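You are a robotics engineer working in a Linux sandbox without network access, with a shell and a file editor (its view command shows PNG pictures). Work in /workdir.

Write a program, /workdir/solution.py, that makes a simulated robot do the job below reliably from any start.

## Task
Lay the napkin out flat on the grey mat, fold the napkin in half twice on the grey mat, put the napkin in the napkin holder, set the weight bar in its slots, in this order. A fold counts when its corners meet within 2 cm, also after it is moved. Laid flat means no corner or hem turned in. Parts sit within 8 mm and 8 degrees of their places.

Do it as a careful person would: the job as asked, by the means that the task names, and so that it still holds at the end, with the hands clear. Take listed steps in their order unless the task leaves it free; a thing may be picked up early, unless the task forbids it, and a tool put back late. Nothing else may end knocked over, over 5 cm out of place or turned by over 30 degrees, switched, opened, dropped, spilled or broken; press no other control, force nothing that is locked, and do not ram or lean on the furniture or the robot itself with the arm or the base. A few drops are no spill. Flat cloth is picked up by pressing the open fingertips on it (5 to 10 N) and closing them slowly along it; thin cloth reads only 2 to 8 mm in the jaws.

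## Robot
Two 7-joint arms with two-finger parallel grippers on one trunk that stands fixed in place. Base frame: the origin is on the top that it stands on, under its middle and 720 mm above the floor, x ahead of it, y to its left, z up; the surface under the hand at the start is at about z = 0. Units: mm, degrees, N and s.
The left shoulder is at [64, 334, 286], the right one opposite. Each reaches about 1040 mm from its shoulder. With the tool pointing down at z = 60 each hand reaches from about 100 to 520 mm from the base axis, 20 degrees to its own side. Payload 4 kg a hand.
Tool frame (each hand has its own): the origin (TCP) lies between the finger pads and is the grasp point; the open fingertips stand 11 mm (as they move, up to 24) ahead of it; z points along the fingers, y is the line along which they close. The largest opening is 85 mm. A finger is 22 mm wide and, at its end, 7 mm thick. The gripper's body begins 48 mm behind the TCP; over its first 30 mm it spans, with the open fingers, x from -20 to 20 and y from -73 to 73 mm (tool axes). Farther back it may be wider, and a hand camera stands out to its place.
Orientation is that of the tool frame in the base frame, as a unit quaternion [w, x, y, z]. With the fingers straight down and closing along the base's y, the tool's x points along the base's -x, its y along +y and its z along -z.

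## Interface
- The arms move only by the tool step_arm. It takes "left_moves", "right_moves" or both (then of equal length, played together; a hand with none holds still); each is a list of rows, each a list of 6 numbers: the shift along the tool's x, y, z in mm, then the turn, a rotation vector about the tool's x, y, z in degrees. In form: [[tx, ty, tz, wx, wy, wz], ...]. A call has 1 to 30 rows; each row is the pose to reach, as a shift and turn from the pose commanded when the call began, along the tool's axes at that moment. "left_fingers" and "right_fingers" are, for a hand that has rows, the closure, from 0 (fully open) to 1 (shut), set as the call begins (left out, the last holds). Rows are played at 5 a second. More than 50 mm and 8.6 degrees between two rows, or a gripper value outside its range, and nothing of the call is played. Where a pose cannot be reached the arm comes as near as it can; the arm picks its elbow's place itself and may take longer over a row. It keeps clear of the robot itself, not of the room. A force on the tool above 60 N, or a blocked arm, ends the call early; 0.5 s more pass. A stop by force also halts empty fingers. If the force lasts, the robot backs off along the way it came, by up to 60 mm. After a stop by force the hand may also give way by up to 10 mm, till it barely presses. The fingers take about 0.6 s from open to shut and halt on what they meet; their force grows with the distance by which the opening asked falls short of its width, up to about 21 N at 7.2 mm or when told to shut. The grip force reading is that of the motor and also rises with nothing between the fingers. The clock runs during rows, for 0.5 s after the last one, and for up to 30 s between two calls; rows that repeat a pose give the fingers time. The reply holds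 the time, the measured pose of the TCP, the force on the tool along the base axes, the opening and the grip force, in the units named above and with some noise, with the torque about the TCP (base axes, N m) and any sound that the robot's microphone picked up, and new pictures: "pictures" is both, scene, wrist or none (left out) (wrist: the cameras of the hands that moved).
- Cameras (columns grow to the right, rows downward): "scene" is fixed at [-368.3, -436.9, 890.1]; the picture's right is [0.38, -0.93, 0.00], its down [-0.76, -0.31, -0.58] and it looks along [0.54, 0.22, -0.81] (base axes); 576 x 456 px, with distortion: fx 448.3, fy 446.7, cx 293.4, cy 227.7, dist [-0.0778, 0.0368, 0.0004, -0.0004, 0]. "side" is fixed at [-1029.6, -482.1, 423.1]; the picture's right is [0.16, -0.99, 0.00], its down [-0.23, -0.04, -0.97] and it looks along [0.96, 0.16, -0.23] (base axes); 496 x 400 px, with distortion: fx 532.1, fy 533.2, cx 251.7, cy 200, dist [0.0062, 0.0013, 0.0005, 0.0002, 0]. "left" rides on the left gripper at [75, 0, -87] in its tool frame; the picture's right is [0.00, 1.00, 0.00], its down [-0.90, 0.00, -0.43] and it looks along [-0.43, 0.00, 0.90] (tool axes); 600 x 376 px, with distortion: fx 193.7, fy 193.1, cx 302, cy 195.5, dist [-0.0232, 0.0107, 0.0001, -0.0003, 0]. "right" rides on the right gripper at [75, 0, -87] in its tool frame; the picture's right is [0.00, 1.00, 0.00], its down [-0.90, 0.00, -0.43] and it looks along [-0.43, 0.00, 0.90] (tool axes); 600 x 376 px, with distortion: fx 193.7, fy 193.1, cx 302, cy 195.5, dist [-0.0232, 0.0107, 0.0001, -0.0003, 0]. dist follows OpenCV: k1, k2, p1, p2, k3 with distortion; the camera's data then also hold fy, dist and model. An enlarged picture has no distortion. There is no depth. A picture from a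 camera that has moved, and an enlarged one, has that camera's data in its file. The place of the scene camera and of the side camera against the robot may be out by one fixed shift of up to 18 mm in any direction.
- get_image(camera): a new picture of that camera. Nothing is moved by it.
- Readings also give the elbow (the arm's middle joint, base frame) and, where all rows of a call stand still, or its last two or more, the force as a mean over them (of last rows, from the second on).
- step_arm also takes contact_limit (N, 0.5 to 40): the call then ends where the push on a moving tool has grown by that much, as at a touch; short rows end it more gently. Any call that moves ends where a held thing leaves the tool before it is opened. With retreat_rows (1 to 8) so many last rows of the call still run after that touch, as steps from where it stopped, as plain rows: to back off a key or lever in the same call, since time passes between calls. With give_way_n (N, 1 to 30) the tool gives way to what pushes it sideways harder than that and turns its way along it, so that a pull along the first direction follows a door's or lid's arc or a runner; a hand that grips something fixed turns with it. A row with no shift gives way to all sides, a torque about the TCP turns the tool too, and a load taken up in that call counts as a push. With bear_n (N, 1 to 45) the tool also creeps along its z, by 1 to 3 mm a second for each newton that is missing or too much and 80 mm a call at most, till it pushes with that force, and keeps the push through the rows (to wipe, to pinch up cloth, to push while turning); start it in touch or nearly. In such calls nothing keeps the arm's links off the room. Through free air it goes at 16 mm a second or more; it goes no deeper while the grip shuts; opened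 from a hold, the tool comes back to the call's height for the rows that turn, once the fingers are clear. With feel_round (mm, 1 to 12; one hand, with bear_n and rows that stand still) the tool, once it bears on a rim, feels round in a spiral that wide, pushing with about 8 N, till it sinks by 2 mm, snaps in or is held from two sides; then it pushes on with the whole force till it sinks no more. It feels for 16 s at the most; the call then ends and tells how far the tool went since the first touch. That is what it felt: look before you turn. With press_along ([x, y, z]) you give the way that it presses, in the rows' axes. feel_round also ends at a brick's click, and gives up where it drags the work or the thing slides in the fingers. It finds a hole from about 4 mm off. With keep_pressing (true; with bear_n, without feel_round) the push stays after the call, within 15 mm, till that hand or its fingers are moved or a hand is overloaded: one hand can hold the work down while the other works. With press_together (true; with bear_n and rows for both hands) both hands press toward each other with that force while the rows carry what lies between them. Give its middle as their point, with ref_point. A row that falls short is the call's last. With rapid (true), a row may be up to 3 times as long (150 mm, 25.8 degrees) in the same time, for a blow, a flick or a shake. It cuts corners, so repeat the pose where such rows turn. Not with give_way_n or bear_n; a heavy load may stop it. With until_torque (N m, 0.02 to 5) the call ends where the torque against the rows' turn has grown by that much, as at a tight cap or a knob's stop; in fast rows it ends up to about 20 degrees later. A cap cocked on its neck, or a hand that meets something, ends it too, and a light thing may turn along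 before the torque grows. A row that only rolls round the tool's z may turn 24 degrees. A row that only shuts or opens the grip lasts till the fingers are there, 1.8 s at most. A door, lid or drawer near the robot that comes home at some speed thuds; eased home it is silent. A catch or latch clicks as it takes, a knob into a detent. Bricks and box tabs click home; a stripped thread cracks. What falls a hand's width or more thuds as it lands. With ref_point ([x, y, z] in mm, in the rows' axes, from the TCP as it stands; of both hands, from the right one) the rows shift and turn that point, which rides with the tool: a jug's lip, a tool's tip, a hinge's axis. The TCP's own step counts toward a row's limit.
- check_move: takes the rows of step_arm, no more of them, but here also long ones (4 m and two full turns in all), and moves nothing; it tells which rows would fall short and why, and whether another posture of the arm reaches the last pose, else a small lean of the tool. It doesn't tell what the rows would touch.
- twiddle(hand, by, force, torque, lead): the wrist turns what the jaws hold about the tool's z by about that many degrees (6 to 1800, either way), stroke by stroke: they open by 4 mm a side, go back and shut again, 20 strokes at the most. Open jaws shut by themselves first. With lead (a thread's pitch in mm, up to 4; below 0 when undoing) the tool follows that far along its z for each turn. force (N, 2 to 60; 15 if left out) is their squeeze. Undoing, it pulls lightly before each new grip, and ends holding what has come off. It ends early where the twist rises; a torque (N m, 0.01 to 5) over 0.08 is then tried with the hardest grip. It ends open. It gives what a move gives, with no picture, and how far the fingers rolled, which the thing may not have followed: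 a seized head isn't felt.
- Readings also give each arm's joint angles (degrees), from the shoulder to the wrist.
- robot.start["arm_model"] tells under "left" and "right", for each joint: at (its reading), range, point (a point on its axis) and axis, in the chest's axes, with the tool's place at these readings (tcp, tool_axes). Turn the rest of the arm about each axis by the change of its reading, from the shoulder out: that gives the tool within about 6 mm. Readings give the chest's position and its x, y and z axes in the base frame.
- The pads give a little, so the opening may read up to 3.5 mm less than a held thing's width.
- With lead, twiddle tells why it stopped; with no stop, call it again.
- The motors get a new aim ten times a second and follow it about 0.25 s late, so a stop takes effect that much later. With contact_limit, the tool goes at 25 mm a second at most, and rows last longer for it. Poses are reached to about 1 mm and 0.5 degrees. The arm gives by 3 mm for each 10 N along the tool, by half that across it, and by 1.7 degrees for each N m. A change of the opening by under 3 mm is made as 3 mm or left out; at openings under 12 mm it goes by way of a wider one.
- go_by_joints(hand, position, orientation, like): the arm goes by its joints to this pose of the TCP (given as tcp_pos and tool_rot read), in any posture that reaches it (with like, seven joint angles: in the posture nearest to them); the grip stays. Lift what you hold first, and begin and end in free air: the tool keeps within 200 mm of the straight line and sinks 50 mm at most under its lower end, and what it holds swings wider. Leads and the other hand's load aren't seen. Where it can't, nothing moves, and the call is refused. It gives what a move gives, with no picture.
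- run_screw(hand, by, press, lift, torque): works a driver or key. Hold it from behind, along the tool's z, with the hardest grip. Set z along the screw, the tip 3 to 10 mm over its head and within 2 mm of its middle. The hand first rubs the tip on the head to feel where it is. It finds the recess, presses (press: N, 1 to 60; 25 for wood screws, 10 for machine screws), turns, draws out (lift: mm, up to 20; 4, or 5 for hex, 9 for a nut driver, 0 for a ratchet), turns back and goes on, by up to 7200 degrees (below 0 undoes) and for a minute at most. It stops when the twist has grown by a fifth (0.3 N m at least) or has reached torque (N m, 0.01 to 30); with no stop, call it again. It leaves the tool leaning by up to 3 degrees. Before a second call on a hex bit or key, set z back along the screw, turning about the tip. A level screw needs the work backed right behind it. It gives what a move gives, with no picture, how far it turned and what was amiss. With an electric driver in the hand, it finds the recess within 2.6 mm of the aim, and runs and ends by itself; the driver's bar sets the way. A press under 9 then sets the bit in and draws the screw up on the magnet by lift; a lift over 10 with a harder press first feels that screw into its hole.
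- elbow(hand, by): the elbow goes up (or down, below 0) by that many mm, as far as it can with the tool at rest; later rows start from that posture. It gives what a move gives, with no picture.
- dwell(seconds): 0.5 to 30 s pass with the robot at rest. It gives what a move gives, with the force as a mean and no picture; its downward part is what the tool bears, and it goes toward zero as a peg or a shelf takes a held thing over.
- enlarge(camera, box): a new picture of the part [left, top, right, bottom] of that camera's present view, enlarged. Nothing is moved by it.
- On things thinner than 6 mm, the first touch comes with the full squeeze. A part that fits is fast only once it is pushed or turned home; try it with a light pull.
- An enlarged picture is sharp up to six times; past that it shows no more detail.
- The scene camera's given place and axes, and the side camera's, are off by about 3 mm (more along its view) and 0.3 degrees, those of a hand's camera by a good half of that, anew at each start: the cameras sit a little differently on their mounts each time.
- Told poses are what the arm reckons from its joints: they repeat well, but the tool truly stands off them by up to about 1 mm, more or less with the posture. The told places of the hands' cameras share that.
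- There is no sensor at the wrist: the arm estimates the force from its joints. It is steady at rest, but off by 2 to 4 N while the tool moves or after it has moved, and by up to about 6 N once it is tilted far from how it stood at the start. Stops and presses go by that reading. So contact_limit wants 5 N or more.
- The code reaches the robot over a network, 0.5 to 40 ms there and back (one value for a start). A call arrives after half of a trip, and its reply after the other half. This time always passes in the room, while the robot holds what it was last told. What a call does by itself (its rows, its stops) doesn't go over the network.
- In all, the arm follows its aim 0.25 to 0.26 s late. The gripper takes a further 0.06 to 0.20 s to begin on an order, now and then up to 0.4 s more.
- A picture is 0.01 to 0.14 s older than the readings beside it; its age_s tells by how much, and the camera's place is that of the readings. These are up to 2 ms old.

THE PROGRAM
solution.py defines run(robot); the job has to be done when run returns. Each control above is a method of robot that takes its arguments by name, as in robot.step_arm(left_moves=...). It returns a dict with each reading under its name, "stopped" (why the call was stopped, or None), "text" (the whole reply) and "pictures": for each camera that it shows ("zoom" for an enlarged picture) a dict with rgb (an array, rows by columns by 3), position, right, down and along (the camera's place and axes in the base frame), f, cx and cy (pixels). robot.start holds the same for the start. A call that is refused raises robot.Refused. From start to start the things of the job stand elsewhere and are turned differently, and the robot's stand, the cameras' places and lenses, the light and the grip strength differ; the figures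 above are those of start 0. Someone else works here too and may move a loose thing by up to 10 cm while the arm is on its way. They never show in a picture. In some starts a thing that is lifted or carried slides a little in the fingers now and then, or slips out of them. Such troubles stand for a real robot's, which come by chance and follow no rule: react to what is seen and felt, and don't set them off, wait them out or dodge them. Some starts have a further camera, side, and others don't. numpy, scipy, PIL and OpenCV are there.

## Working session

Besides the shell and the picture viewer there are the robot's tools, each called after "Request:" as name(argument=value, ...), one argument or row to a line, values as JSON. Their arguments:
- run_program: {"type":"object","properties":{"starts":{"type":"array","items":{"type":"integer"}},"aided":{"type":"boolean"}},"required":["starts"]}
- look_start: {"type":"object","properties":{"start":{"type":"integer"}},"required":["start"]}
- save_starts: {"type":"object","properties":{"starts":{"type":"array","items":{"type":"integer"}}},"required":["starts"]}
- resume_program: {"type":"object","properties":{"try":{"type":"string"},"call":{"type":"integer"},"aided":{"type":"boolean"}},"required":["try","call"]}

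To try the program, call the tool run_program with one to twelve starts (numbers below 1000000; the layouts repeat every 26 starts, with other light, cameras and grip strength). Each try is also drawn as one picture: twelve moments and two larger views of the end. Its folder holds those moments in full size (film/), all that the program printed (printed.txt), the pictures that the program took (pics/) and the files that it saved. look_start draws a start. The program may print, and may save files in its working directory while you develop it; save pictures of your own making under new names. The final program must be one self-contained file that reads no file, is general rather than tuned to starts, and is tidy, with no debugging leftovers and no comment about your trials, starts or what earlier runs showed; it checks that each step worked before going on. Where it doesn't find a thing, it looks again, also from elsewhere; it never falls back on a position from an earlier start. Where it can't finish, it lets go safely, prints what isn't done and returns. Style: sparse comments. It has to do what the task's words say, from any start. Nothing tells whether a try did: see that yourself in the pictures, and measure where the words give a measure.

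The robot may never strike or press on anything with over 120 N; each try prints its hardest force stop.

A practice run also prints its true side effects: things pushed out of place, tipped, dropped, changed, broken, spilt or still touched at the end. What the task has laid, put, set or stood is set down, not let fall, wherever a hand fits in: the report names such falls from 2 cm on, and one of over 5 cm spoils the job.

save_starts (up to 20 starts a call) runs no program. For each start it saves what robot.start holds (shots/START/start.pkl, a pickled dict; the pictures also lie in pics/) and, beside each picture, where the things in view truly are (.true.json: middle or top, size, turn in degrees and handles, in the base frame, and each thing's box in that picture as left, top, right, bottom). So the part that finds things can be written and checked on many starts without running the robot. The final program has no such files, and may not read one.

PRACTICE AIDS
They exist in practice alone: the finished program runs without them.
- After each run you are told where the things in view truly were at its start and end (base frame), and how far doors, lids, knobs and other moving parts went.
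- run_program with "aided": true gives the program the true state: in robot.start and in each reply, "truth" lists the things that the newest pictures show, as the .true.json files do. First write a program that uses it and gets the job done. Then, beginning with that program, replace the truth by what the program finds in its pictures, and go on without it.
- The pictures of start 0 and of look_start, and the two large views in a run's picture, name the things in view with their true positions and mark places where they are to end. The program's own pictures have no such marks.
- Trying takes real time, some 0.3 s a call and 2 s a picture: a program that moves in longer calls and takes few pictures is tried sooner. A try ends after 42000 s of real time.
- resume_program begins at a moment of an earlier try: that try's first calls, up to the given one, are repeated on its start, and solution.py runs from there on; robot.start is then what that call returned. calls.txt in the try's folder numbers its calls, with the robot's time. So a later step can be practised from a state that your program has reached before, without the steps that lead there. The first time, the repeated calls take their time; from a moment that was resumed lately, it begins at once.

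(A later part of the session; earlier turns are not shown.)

```bash
cd /workdir && cat src/d_job.py
```

```text
class Job:
    def __init__(self, robot):
        self.robot = robot
        self.hands = Hands(robot)
        self.cloth = self.plan = self.mat = self.holder = self.stripe = None
        self.folds = 0
        self.stowed = self.done = False

    # Looking

    def look(self, place, R=slanted(), **options):
        self.hands.move({'right': [camera_pose(place, R)]}, pictures='wrist', **options)
        return self.hands.now['pictures']['right']

    def survey(self):
        """Takes both hands out of the way and looks down on the napkin."""
        hands = self.hands
        routes = {'left': [camera_pose((330, 110, 520), tool(90, 270, 25))], 'right': [((400, -520, 250), tool(90))]}
        if np.linalg.norm(hands.tip('left') - hands.tip('right')) < 260:
            for hand, away in (('left', (0, 10, 0)), ('right', (30, -200, 60))):
                routes[hand].insert(0, (hands.tip(hand) + away, hands.pose(hand)[1]))
        hands.move(routes, opening=OPENING)
        picture = self.robot.enlarge(camera='left', box=[120, 0, 480, 226])['pictures']['zoom']
        if self.mat is None:
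            self.mat = locate(picture, solid, MAT, 0, (60, -330), (320, -30), range(-6, 7, 2))[1]
        self.plan = Plan(picture, (-40, -440), (720, 240), 2.0)
        self.cloth = Cloth(self.plan, largest(self.plan.cloth()))
        return self.cloth

    def find_holder(self):
        low, high = (-20, -760), (330, -420)
        for place in ((170, -570, 400), (120, -640, 450), (240, -520, 450)):
            score, centre, yaw = locate(self.look(place, opening=0), solid, HOLDER, RIM, low, high, range(-20, 21, 2))
            if score > 0.3:
                self.holder = locate(self.look(at(centre, 300)), solid, HOLDER, RIM, centre - 12, centre + 12, [yaw])[1:]
                return
        raise Failed('the napkin holder was not found')

    # Laying flat

    def draw_out(self):
        """Drags the far side away from the robot, which brings the near hem within reach and straightens it."""
        cloth, ends = self.cloth, {}
        for hand, side in zip(HANDS, (1, -1)):
            end = cloth.outline[np.argmax(cloth.outline @ (0.6 * cloth.far + 0.8 * side * left_of(cloth.far)))]
            ends[hand] = cloth.inside(end, 20)
        half = min(np.linalg.norm(ends['left'] - ends['right']) + 40, SIDE - 50) / 2
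        self.hands.drag({hand: (p, reachable(hand, p, 0, free=True)) for hand, p in ends.items()},
                        {hand: ((620, -30 + side * half), tool(0)) for hand, side in zip(HANDS, (1, -1))})

    def plough(self, edge, guesses, bites=BITE, tilt=2.0, height=HOVER):
        """Takes two corners: one finger pins the cloth while the other pushes the hem up into a ridge."""
        hands, goals = self.hands, {}
        openings = {hand: each(bites, hand) + 6 for hand in HANDS}
        aheads = {hand: 3 - each(bites, hand) / 2 for hand in HANDS}
        hands.hover(edge.goals(guesses, aheads), openings, height)
        for hand, guess in guesses.items():
            corner, *hems = hands.corner(hand, guess, edge.out + edge.sides[hand])
            across, along = sorted(hems, key=lambda hem: abs(hem @ edge.out))
            turn = np.clip(heading((-across @ edge.sides[hand], across @ edge.out)), -15, 15)
            turn *= np.sign(left_of(edge.out) @ edge.sides[hand])
            out = direction(heading(edge.out) + turn)
            goals[hand] = (corner + aheads[hand] * out + INSET * direction(heading(-edge.sides[hand]) + turn),
                           tool(edge.yaws[hand] + turn, heading(-out), tilt))
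        hands.pinch(goals, openings)
        span = np.linalg.norm(hands.tip('left') - hands.tip('right')) + 2 * INSET
        hands.carry({hand: [(hands.tip(hand) + at(-10 * edge.out, 40), tool(edge.yaws[hand]))] for hand in HANDS}, pace=20)
        return span

    def shake_out(self):
        """Hangs the napkin by its near corners and lays it down toward the robot."""
        hands, cloth = self.hands, self.cloth
        far = unit(left_of(cloth.square[1] - cloth.square[0]))
        self.plough(Edge(-far, left_of(far), dict.fromkeys(HANDS, heading(far) + 90)), dict(zip(HANDS, cloth.square[:2])))
        edge = Edge(direction(0), direction(90), dict.fromkeys(HANDS, 90))
        start = (hands.tip('left') + hands.tip('right'))[:2] / 2
        hem = {hand: np.array([150, -90]) + side * (SIDE / 2 + 1) for hand, side in edge.sides.items()}
        hands.carry(edge.route(hem, (start[0] - 70, 170, 0), (375, 400, 0)), pace=35)
        hands.carry(edge.route(hem, (365, 325, 0), (215, 135, 15), (90, 50, 27), (32, 39, 27)), pace=30)
        hands.stay(HANDS, 1, opening=50)
        hands.shift({hand: (30, 0, 60) for hand in HANDS})

    def slide_home(self):
        """Draws the open napkin onto the mat, as near to the robot's feet as it fits."""
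        cloth = self.cloth
        far, near_right = direction(-3), np.array([36.0, -277.0])
        targets = {'left': near_right + SIDE * left_of(far), 'right': near_right}
        tools = {'left': tool(0, 180, 25), 'right': tool(0, 222, 34)}
        starts, ends = {}, {}
        for hand, corner, side in (('left', 0, -1), ('right', 1, 1)):
            starts[hand] = cloth.square[corner] + 32 * cloth.far + 32 * side * left_of(cloth.far), tools[hand]
            ends[hand] = targets[hand] + 32 * far + 32 * side * left_of(far), tools[hand]
        self.hands.drag(starts, ends, pace=15)

    # Folding

    def tuck(self, edge, posts, shorts, level=0.0):
        """Slides the top layer up to a finger that stands just outside the hem below it."""
        hands = self.hands
        openings = [{hand: 4 + share * (shorts[hand] - 1) for hand in posts} for share in (1, 0.5, 0)]
        hands.one_finger(posts, -edge.out, edge.yaws, openings, 2.5, level)
        hands.rise(posts, 7 + level)
        hands.rise(posts, 45, opening=16)

    def skew(self):
        """Stretches one diagonal, so that the first fold falls with its upper layer a little to the left."""
        hands, corners = self.hands, self.cloth.square
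        excess = np.linalg.norm(corners[0] - corners[2]) - np.linalg.norm(corners[1] - corners[3])
        way = unit(corners[3] - corners[1])
        pin, start = (corners[1] + 30 * way, tool(0, 222, 34)), corners[3] - 22 * way
        hands.drag({'left': (start, tool(45)), 'right': pin},
                   {'left': (start + np.clip(20 + 0.64 * excess, 0, 30) * way, tool(45)), 'right': pin}, pace=4)

    def first_fold(self):
        """Hangs the napkin by its far corners, lays the near half down turned over and the far half on top of it."""
        hands, cloth = self.hands, self.cloth
        self.stripe = self.plan.first_stripe(cloth.square[1:3].mean(0), left_of(cloth.far))
        self.skew()
        span = self.plough(Edge(cloth.far, left_of(cloth.far), dict.fromkeys(HANDS, heading(cloth.far) + 90)),
                           {'left': cloth.square[3] + 10, 'right': cloth.square[2] + 10})
        half = np.clip(span, SIDE - 3, SIDE + 3) / 2
        edge = Edge(direction(0), direction(90), dict.fromkeys(HANDS, 90))
        hem = np.array([self.mat[0] + MAT[0][1] - 12, -107])
        corners = {hand: hem + side * half for hand, side in edge.sides.items()}
        hands.carry(edge.route(corners, (-8, 170, 0), (-8, 300, 0), (27, 372, 0)), pace=35)
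        hands.carry(edge.route(corners, (2, 337, 0), (-58, 312, 0), (-148, 232, 12), (-238, 140, 24)), pace=28)
        hands.carry(edge.route(corners, (-178, 150, 12), (-118, 110, 0)), pace=28, pictures='wrist')
        for station, options in (((-78, 62, 0), {'pictures': 'wrist'}), ((-42, 39, 0), {})):
            corners = {hand: hands.corner(hand, p, edge.out + edge.sides[hand], 5.0)[0] for hand, p in corners.items()}
            middle = (corners['left'][1] + corners['right'][1]) / 2 + STAGGER
            aims = {hand: np.array([p[0], middle]) + half * edge.sides[hand] for hand, p in corners.items()}
            hands.carry(edge.route(aims, station), pace=22, **options)
        hands.stay(HANDS, 1, opening=50)
        self.folds = 1
        hands.move({hand: [(at(p, 50), R)] for hand, (p, R) in edge.goals(aims, -22, 10).items()})
        hands.stay(HANDS, 1, opening=0)
        hands.press(edge.goals(aims, -22, 10), 0, 6.0, 2.0)
        hands.rise(HANDS)
        self.check_hems(edge, corners)

    def check_hems(self, edge, corners):
        pass

    def second_fold(self):
        """Turns the right half of the strip over onto the left half."""
        hands = self.hands
        near_left, near_right, far_right, far_left = self.cloth.square
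        onward = unit(far_left + near_left - far_right - near_right)
        yaws = {'left': heading(onward) - 90, 'right': heading(onward) + 90}
        hands.move({'left': [((300, 0, 130), tool(45))], 'right': [((430, -330, 130), tool(130))]})
        self.plough(Edge(-onward, left_of(onward), yaws), {'left': near_right, 'right': far_right},
                    {'left': BITE + 1, 'right': BITE + STAGGER + 3}, 2.5, 62)
        edge = Edge(onward, left_of(onward), yaws)
        start = {hand: hands.tip(hand)[:2] + INSET * edge.sides[hand] for hand in HANDS}
        hands.carry(edge.route(start, (45, 95, 0)), pace=28, pictures='wrist')
        plan = hands.plan('right', start['right'])
        behind = np.linalg.norm(plan.xy - edge.place('right', start['right'], 0, 15), axis=2) < 15
        if plan.cloth()[behind].mean() > 0.3:
            hands.carry(edge.route(start, (18, 39, 0)), pace=22)
            raise Failed('the lower layer stayed behind')
        hands.carry(edge.route(start, (125, 130, 0), (215, 115, 0)), pace=28, pictures='wrist')
        aims = {}
        for hand, guess in (('left', near_left - 17 * onward), ('right', far_left - 17 * onward)):
            plan = hands.plan(hand, guess)
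            mask = plan.cloth()
            end = plan.edge(mask, edge.place(hand, guess, 0, 22), onward)
            aims[hand] = plan.edge(mask, end - 20 * onward, edge.sides[hand]) + 20 * onward
        aims['right'] -= 2 * edge.sides['right']
        aims['left'] += edge.sides['left'] * ((start['left'] - start['right'] - aims['left'] + aims['right']) @ edge.sides['left'])
        hands.carry(edge.route(aims, (-92, 60, 0), (-52, 30, 0)), pace=22)
        hands.stay(HANDS, 1, opening=60)
        self.folds = 2
        hands.rise(HANDS, 50)
        posts = {hand: edge.place(hand, p, -52, 10) for hand, p in aims.items()}
        hands.one_finger(posts, onward, yaws, (20, 36, 48, 62), 1.5, 3)
        hands.rise(HANDS)

    # Putting away

    def put_away(self):
        """Takes the napkin by the middle of its last fold and trails it over the holder's rim."""
        hands, cloth, bite, opening = self.hands, self.cloth, 22, 31
        self.find_holder()
        centre, yaw = self.holder
        inward = left_of(cloth.far)
        R = tool(heading(inward) + 90)
        hands.move({'right': [((380, -400, 200), tool(90))]})
        hands.hover({'right': (cloth.centre - 80 * inward, R)}, opening, 110)
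        plan = Plan(hands.now['pictures']['right'], cloth.centre - 170, cloth.centre + 170, 10.0, 1.0)
        grip = plan.edge(largest(plan.cloth()), cloth.centre, -inward, 10) + (bite - opening / 2) * inward
        hands.pinch({'right': (grip, tool(heading(inward) + 90, heading(inward), 3))}, opening)
        hands.carry({'right': [(at(grip - 10 * inward, 50), R), (at(grip - 70 * inward, 90), R)]}, pace=25)

        def route(*stations):
            places = [centre + x * direction(yaw) + y * left_of(direction(yaw)) for x, y, _, _ in stations]
            return {'right': [(at(p, z), reachable('right', p, yaw + turn)) for p, (_, _, z, turn) in zip(places, stations)]}
        hands.carry(route((260, 180, 90, 180), (280, 70, 90, 165), (270, -20, 90, 130)), pace=35)
        hands.carry(route((200, -34, 90, 95), (110, -26, 90, 86), (30, -10, 80, 87), (-30, -2, 52, 87), (-81, 0, 27, 87)), pace=28)
        hands.stay(['right'], 1, opening=44)
        self.stowed = True
        hands.rise(['right'], 110)

    def napkin_in_holder(self):
        centre, _ = self.holder
        picture = self.look(at(centre + [55, 0], 330), opening=0)
        self.plan = Plan(picture, centre - 170, centre + 170, 12.0, 1.0)
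        return Cloth(self.plan, largest(self.plan.cloth()))

    def tidy(self):
        """Evens the napkin's corners again where carrying has drawn the top layer back."""
        for _ in range(3):
            cloth = self.napkin_in_holder()
            edge = Edge(cloth.far, left_of(cloth.far), {'right': heading(cloth.far) + 90})
            hem = self.plan.edge(self.plan.cloth(), edge.place('right', cloth.square[2], 0, 18), edge.out)
            stripe = self.plan.first_stripe(hem - 5 * edge.sides['right'], -edge.out)
            if stripe is None or self.stripe is None or stripe - self.stripe < 9:
                return
            self.tuck(edge, {'right': hem + 1.5 * edge.out}, {'right': stripe - self.stripe}, 4.0)

    def find_bar(self):
        for place in ((330, -560, 380), (400, -640, 450), (330, -420, 450)):
            score, centre, yaw = locate(self.look(place, opening=0), slender, BAR, 10, (170, -800), (480, -300), range(0, 180, 2))
            if score > 0.08:
                return centre, yaw
        raise Failed('the weight bar was not found')

    def sight_bar(self, centre, yaw, z, reach):
        picture = self.hands.now['pictures']['right']
        score, centre, yaw = locate(picture, slender, BAR, z, centre - reach, centre + reach, yaw + np.arange(-8, 9, 2))
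        if score < 0.08:
            raise Failed('the weight bar is not where it was expected')
        return centre, yaw

    def set_bar(self):
        hands = self.hands

        def grasp(p, along, bottom):
            R = slanted(along - 90)
            return at(p, bottom + 24) + 9 * R[:, 2], R
        centre, along = self.find_bar()
        hands.move({'right': [grasp(centre + 20 * direction(along - 90), along, 65)]}, opening=50, pictures='wrist')
        centre, along = self.sight_bar(centre, along, 10, 40)
        hands.move({'right': [grasp(centre, along, 35), grasp(centre, along, 0)]}, pace=20)
        hands.stay(['right'], 1, opening=0)
        hands.carry({'right': [grasp(centre, along, 20)]}, pace=15, pictures='wrist')
        if not 17 < hands.width('right') < 28:
            raise Failed('the weight bar is not in the fingers')
        seen, turned = self.sight_bar(centre, along, 30, 10)
        slots, yaw = self.holder
        aim = yaw + 90 + along - turned
        place = slots + Rotation.from_euler('z', aim - along, degrees=True).apply(at(centre - seen, 0))[:2]
        hands.carry({'right': [grasp(centre, along, POSTS + 8), grasp(place, aim, POSTS + 8)]}, pace=25)
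        hands.move({'right': [grasp(place, aim, RIM - 4)]}, pace=6, contact_limit=6.0)
        hands.stay(['right'], 1, opening=50)
        hands.move({'right': [grasp(place, aim, 110)]})

    def bar_in_slots(self):
        centre, yaw = self.holder
        for side in (1, -1):
            end = centre + side * 124.7 * direction(yaw + 90)
            score, seen, _ = locate(self.look(at(end, 300), opening=0), solid, BAR_END, RIM + 8, end - 8, end + 8, [yaw + 90])
            if score < 0.15 or abs((seen - end) @ direction(yaw)) > 4:
                return False
        return True

    # The order of things

    def let_go(self):
        """Sets down what is still held and takes the hands up."""
        hands = self.hands
        holding = [hand for hand in HANDS if hands.holds(hand)]
        if holding:
            hands.rise(holding, 30, contact_limit=8.0)
            hands.stay(holding, 1, opening=50)
        hands.move({hand: [(at(hands.tip(hand), max(hands.tip(hand)[2], 110)), hands.pose(hand)[1])] for hand in HANDS})

    def next_step(self):
        if self.stowed:
            self.tidy()
            self.set_bar()
            self.done = self.bar_in_slots() or True
            return
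        cloth = self.survey()
        if self.folds == 2 and cloth.measures(SIDE / 2, SIDE / 2, 25, 0.85):
            self.put_away()
        elif self.folds == 1 and cloth.measures(SIDE, SIDE / 2, 24, 0.88):
            self.second_fold()
        elif self.folds:
            self.done = True
        elif not cloth.measures(SIDE, SIDE, 22, 0.94):
            if cloth.corners[:2, 0].min() < 230:
                self.draw_out()
            else:
                self.shake_out()
        elif cloth.centre[0] > 245:
            self.slide_home()
        else:
            self.first_fold()


def run(robot):
    job = Job(robot)
    troubles = 0
    for _ in range(14):
        try:
            job.next_step()
        except (Failed, robot.Refused) as trouble:
            print(trouble)
            job.let_go()
            troubles += 1
        if job.done or troubles > 2:
            return
```

```bash
cd /workdir && cat src/b_see.py
```

```text
def project(picture, points):
    axes = np.array([picture['right'], picture['down'], picture['along']], float)
    q = (np.asarray(points, float) - picture['position']) @ axes.T
    x, y = (q[..., i] / np.maximum(q[..., 2], 1e-3) for i in (0, 1))
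    if picture.get('dist') is not None:
        k1, k2, p1, p2, k3 = picture['dist']
        r2 = np.minimum(x * x + y * y, 6.0)
        k = 1 + r2 * (k1 + r2 * (k2 + r2 * k3))
        x, y = (x * k + 2 * p1 * x * y + p2 * (r2 + 2 * x * x), y * k + p1 * (r2 + 2 * y * y) + 2 * p2 * x * y)
    return np.stack([picture['cx'] + picture['f'] * x, picture['cy'] + picture.get('fy', picture['f']) * y], -1)


def disc(radius):
    return cv2.getStructuringElement(cv2.MORPH_ELLIPSE, (2 * int(radius) + 1,) * 2)


def opened(mask, radius):
    return cv2.morphologyEx(mask.astype(np.uint8), cv2.MORPH_OPEN, disc(radius)) > 0


def closed(mask, radius):
    return cv2.morphologyEx(mask.astype(np.uint8), cv2.MORPH_CLOSE, disc(radius)) > 0


def grown(mask, radius):
    return cv2.dilate(mask.astype(np.uint8), disc(radius)) > 0


def largest(mask):
    count, labels, stats, _ = cv2.connectedComponentsWithStats(mask.astype(np.uint8))
    return labels == 1 + np.argmax(stats[1:, cv2.CC_STAT_AREA]) if count > 1 else mask


class Plan:
    """A picture redrawn as seen from straight above, on a level plane; rows run along x, columns along y."""

    def __init__(self, picture, low, high, z=0.0, cell=1.5, fingers=False):
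        self.low, self.cell = np.array(low, float), cell
        x, y = np.meshgrid(np.arange(low[0], high[0], cell), np.arange(low[1], high[1], cell), indexing='ij')
        self.xy = np.stack([x, y], -1)
        uv = project(picture, np.stack([x, y, np.full_like(x, z)], -1)).astype(np.float32)
        height, width = picture['rgb'].shape[:2]
        self.seen = self.clear = (uv > 1).all(-1) & (uv < [width - 2, height - 2]).all(-1)
        if fingers:
            u, v = (uv - [picture['cx'], picture['cy']]).transpose(2, 0, 1) / picture['f']
            self.clear = self.seen & ((v < 0.05) | (np.abs(u) > 0.6 + v))
        self.rgb = cv2.remap(np.asarray(picture['rgb'], np.float32), uv[..., 0], uv[..., 1], cv2.INTER_LINEAR,
                             borderMode=cv2.BORDER_REPLICATE) + 4

    def outline(self, mask):
        contours, _ = cv2.findContours(mask.astype(np.uint8), cv2.RETR_EXTERNAL, cv2.CHAIN_APPROX_NONE)
        return max(contours, key=len)[:, 0, ::-1] * self.cell + self.low

    def wood(self):
        """About one on the wooden top, about zero on everything grey, black or red."""
        yellow = cv2.GaussianBlur(self.rgb[..., 1] - self.rgb[..., 2], (0, 0), 0.7)
        low, high = np.percentile(yellow[self.seen], (15, 92))
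        return np.clip((yellow - low) / max(high - low, 10), 0, 0.8) / 0.8

    def match(self, values, boxes, yaws, where=True):
        """Score, place and heading at which a shape stands out best; a box is (offset, half length, half width)."""
        half = int((max(np.hypot(abs(offset) + a, b) for offset, a, b in boxes) + 10) / self.cell)
        grid = np.stack(np.mgrid[-half:half + 1, -half:half + 1], -1).astype(np.float32) * self.cell
        best = (-np.inf, None, None)
        for yaw in yaws:
            u, v = grid @ direction(yaw), grid @ left_of(direction(yaw))
            inside = np.max([np.minimum(a - abs(u - offset), b - abs(v)) for offset, a, b in boxes], 0)
            shape = np.clip(inside / self.cell + 0.5, 0, 1).astype(np.float32)
            kernel = shape - cv2.GaussianBlur(shape, (0, 0), 5 / self.cell)
            score = cv2.filter2D(values.astype(np.float32), -1, kernel / (kernel * shape).sum())
            score = np.where(where, score, -1)
            index = np.unravel_index(np.argmax(score), score.shape)
            if score[index] > best[0]:
                best = float(score[index]), self.xy[index].copy(), float(yaw)
        return best

    def corner(self, mask, guess, outward, reach=45.0):
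        """The mask's corner near a guess and the directions of its two hems, the clockwise one first."""
        contours, _ = cv2.findContours(mask.astype(np.uint8), cv2.RETR_EXTERNAL, cv2.CHAIN_APPROX_NONE)
        cells = np.concatenate([np.zeros((0, 2), int)] + [c[:, 0, ::-1] for c in contours if len(c) > 80])
        points = cells[~grown(~self.clear, 5 / self.cell)[tuple(cells.T)]] * self.cell + self.low
        near = points[np.linalg.norm(points - guess, axis=1) < reach]
        if len(near) < 20:
            return None
        tip = near[np.argmax(near @ outward)]
        away = np.linalg.norm(points - tip, axis=1)
        lines = []
        for side in (1, -1):
            hem = points[(away > 7) & (away < 36) & (side * (points - tip) @ left_of(outward) > 0)]
            if len(hem) < 10:
                return None
            line = cv2.fitLine(hem.astype(np.float32), cv2.DIST_HUBER, 1.0, 0.01, 0.01)[:, 0].astype(float)
            lines.append((line[2:], line[:2] * np.sign(line[:2] @ (line[2:] - tip))))
        (a, u), (b, v) = lines
        if abs(u @ v) > 0.6:
            return None
        crossing = a + np.linalg.solve(np.array([u, -v]).T, b - a)[0] * u
        return (crossing if np.linalg.norm(crossing - tip) < 8 else tip), u, v

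    def edge(self, mask, p, way, half=6.0):
        """The point at which a line from p leaves the mask for good."""
        offsets = self.xy[mask] - p
        along = offsets[np.abs(offsets @ left_of(way)) < half] @ way
        if len(along) < 30:
            raise Failed('the napkin is not where it was expected')
        return p + way * np.sort(along)[-int(half / self.cell)]

    def stripes(self):
        return opened(self.cloth() & ~self.red(), 1.5 / self.cell)

    def first_stripe(self, p, way):
        """How far from p the middle of the first stripe lies that crosses a line, or None."""
        offsets = self.xy[self.stripes()] - p
        along = offsets[(np.abs(offsets @ left_of(way)) < 8) & (offsets @ way > 22) & (offsets @ way < 75)] @ way
        if len(along) * self.cell ** 2 < 50:
            return None
        return np.median(along[along < np.percentile(along, 5) + 10])

    def stripe_ends(self, start):
        """Where the stripes that cross the row at x = start end or jump sideways, as they do at an upper hem."""
        _, labels = cv2.connectedComponents(self.stripes().astype(np.uint8))
        first, span, ends = int((start - self.low[0]) / self.cell), int(2.5 / self.cell), []
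        for label in np.unique(labels[first])[1:]:
            stripe = (labels == label)[first:]
            rows = np.count_nonzero(stripe.any(1))
            if rows * self.cell > 20:
                middle = (stripe[:rows] * self.xy[0, :, 1]).sum(1) / stripe[:rows].sum(1)
                jumps = np.abs(middle[2 * span:] - middle[:-2 * span])[:-span // 2]
                last = np.argmax(jumps) + span if jumps.max() > 3.5 else rows - 1
                ends.append((start + last * self.cell, middle[last - span]))
        return np.array(ends).reshape(-1, 2)

    def red(self):
        r, g, b = np.log(cv2.GaussianBlur(self.rgb, (0, 0), 0.7)).transpose(2, 0, 1)
        return (r + b - 2 * g > 0.26) & (r - g > 0.3) & (r > np.log(35)) & self.seen

    def cloth(self):
        """The red cloth together with its light stripes."""
        red = opened(self.red(), 1)
        if not red.any():
            return red
        r, g, b = cv2.GaussianBlur(self.rgb, (0, 0), 0.7).transpose(2, 0, 1).copy()
        spread = 6 / self.cell
        shade = cv2.GaussianBlur(r * red, (0, 0), spread) / (cv2.GaussianBlur(red.astype(np.float32), (0, 0), spread) + 1e-6)
        stripes = b > 1.2 * cv2.morphologyEx(b, cv2.MORPH_OPEN, disc(10 / self.cell))
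        stripes &= grown(red, 10 / self.cell) & self.seen & (r > 0.88 * shade)
        inner = stripes & closed(red, 6 / self.cell)
        stripes &= g / b < 1.07 * np.median((g / b)[inner if inner.any() else red])
        return opened(closed(red | stripes, 4.5 / self.cell), 4.5 / self.cell)


def solid(plan):
    return 1 - plan.wood()


def slender(plan):
    return cv2.morphologyEx(plan.wood(), cv2.MORPH_BLACKHAT, disc(10 / plan.cell))


def locate(picture, feature, boxes, z, low, high, yaws):
    """Finds a shape whose middle lies between two points, at first roughly and then finely."""
    size = max(np.hypot(abs(offset) + a, b) for offset, a, b in boxes) + 20
    for cell in (2.0, 0.8):
        plan = Plan(picture, np.subtract(low, size), np.add(high, size), z, cell)
        where = ((plan.xy >= low) & (plan.xy <= high)).all(-1)
        score, place, yaw = plan.match(feature(plan), boxes, yaws, where)
        low, high, yaws = place - 5, place + 5, yaw + np.arange(-1.5, 1.6, 0.25)
    return score, place, yaw


def polygon_area(points):
    x, y = points[..., 0], points[..., 1]
    return (x * np.roll(y, -1, -1) - y * np.roll(x, -1, -1)).sum(-1) / 2


class Cloth:
    """The napkin's outline. Corners go near-left, near-right, far-right, far-left; side i starts at corner i."""

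    def __init__(self, plan, mask):
        self.outline = plan.outline(mask)
        if polygon_area(self.outline) < 0:
            self.outline = self.outline[::-1]
        self.area = polygon_area(self.outline)
        self.contour = self.outline.astype(np.float32)
        hull = cv2.approxPolyDP(cv2.convexHull(self.contour), 2.0, True)[:, 0].astype(float)
        if len(hull) < 4:
            hull = cv2.convexHull(self.contour)[:, 0].astype(float)
        fours = hull[np.array(list(combinations(range(len(hull)), 4)))]
        four = fours[np.argmax(np.abs(polygon_area(fours)))]
        if polygon_area(four) < 0:
            four = four[::-1]
        sides = np.array([unit(v) for v in np.roll(four, -1, 0) - four])
        self.corners = np.roll(four, -np.argmax(np.roll(sides[:, 1], 2) - sides[:, 1]), 0)
        self.lengths = np.linalg.norm(np.roll(self.corners, -1, 0) - self.corners, axis=1)
        self.centre = self.corners.mean(0)
        self.square = np.array([self.sharp_corner(i) for i in range(4)])
        near_left, near_right, far_right, far_left = self.square
        self.far = unit(far_left + far_right - near_left - near_right - left_of(far_left + near_left - far_right - near_right))

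    def measures(self, width, depth, slack, fill):
        """Whether the outline is a rectangle of about that size."""
        diagonals = np.linalg.norm(self.corners[:2] - self.corners[2:], axis=1)
        return (np.all(np.abs(self.lengths - [width, depth] * 2) < slack) and np.ptp(diagonals) < 2 * slack
                and self.area > fill * width * depth)

    def middle(self):
        moments = cv2.moments(self.contour)
        return np.array([moments['m10'], moments['m01']]) / moments['m00']

    def side_points(self, i):
        a, b = (np.argmin(np.linalg.norm(self.outline - self.corners[k % 4], axis=1)) for k in (i, i + 1))
        return np.roll(self.outline, -a, 0)[:(b - a) % len(self.outline) + 1]

    def sharp_corner(self, i):
        """Where the two hems that meet at a corner cross."""
        lines = []
        for side in (i - 1, i):
            points = self.side_points(side)
            away = np.linalg.norm(points - self.corners[i], axis=1)
            points = points[(away > 10) & (away < 60)].astype(np.float32)
            if len(points) < 5:
                return self.corners[i]
            lines.append(cv2.fitLine(points, cv2.DIST_HUBER, 1.5, 0.01, 0.01)[:, 0].astype(float))
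        a, b = lines
        t = np.linalg.lstsq(np.array([a[:2], -b[:2]]).T, b[2:] - a[2:], rcond=1e-2)[0]
        crossing = a[2:] + t[0] * a[:2]
        return crossing if np.linalg.norm(crossing - self.corners[i]) < 15 else self.corners[i]

    def depth(self, p):
        """How far p lies inside the outline."""
        return cv2.pointPolygonTest(self.contour, (float(p[0]), float(p[1])), True)

    def inside(self, p, depth):
        """The first point from p toward the middle that lies so deep inside the outline."""
        way = unit(self.centre - p)
        for t in np.arange(0, np.linalg.norm(self.centre - p), 2.0):
            if self.depth(p + t * way) >= depth:
                return p + t * way
        return self.centre

    def hem(self, corner, side, reach=70.0):
        """The direction in which a side leaves one of its corners."""
        points = self.side_points(side)
        near = np.linalg.norm(points - self.corners[corner], axis=1) < reach
        return unit(points[near].mean(0) - self.corners[corner])
```

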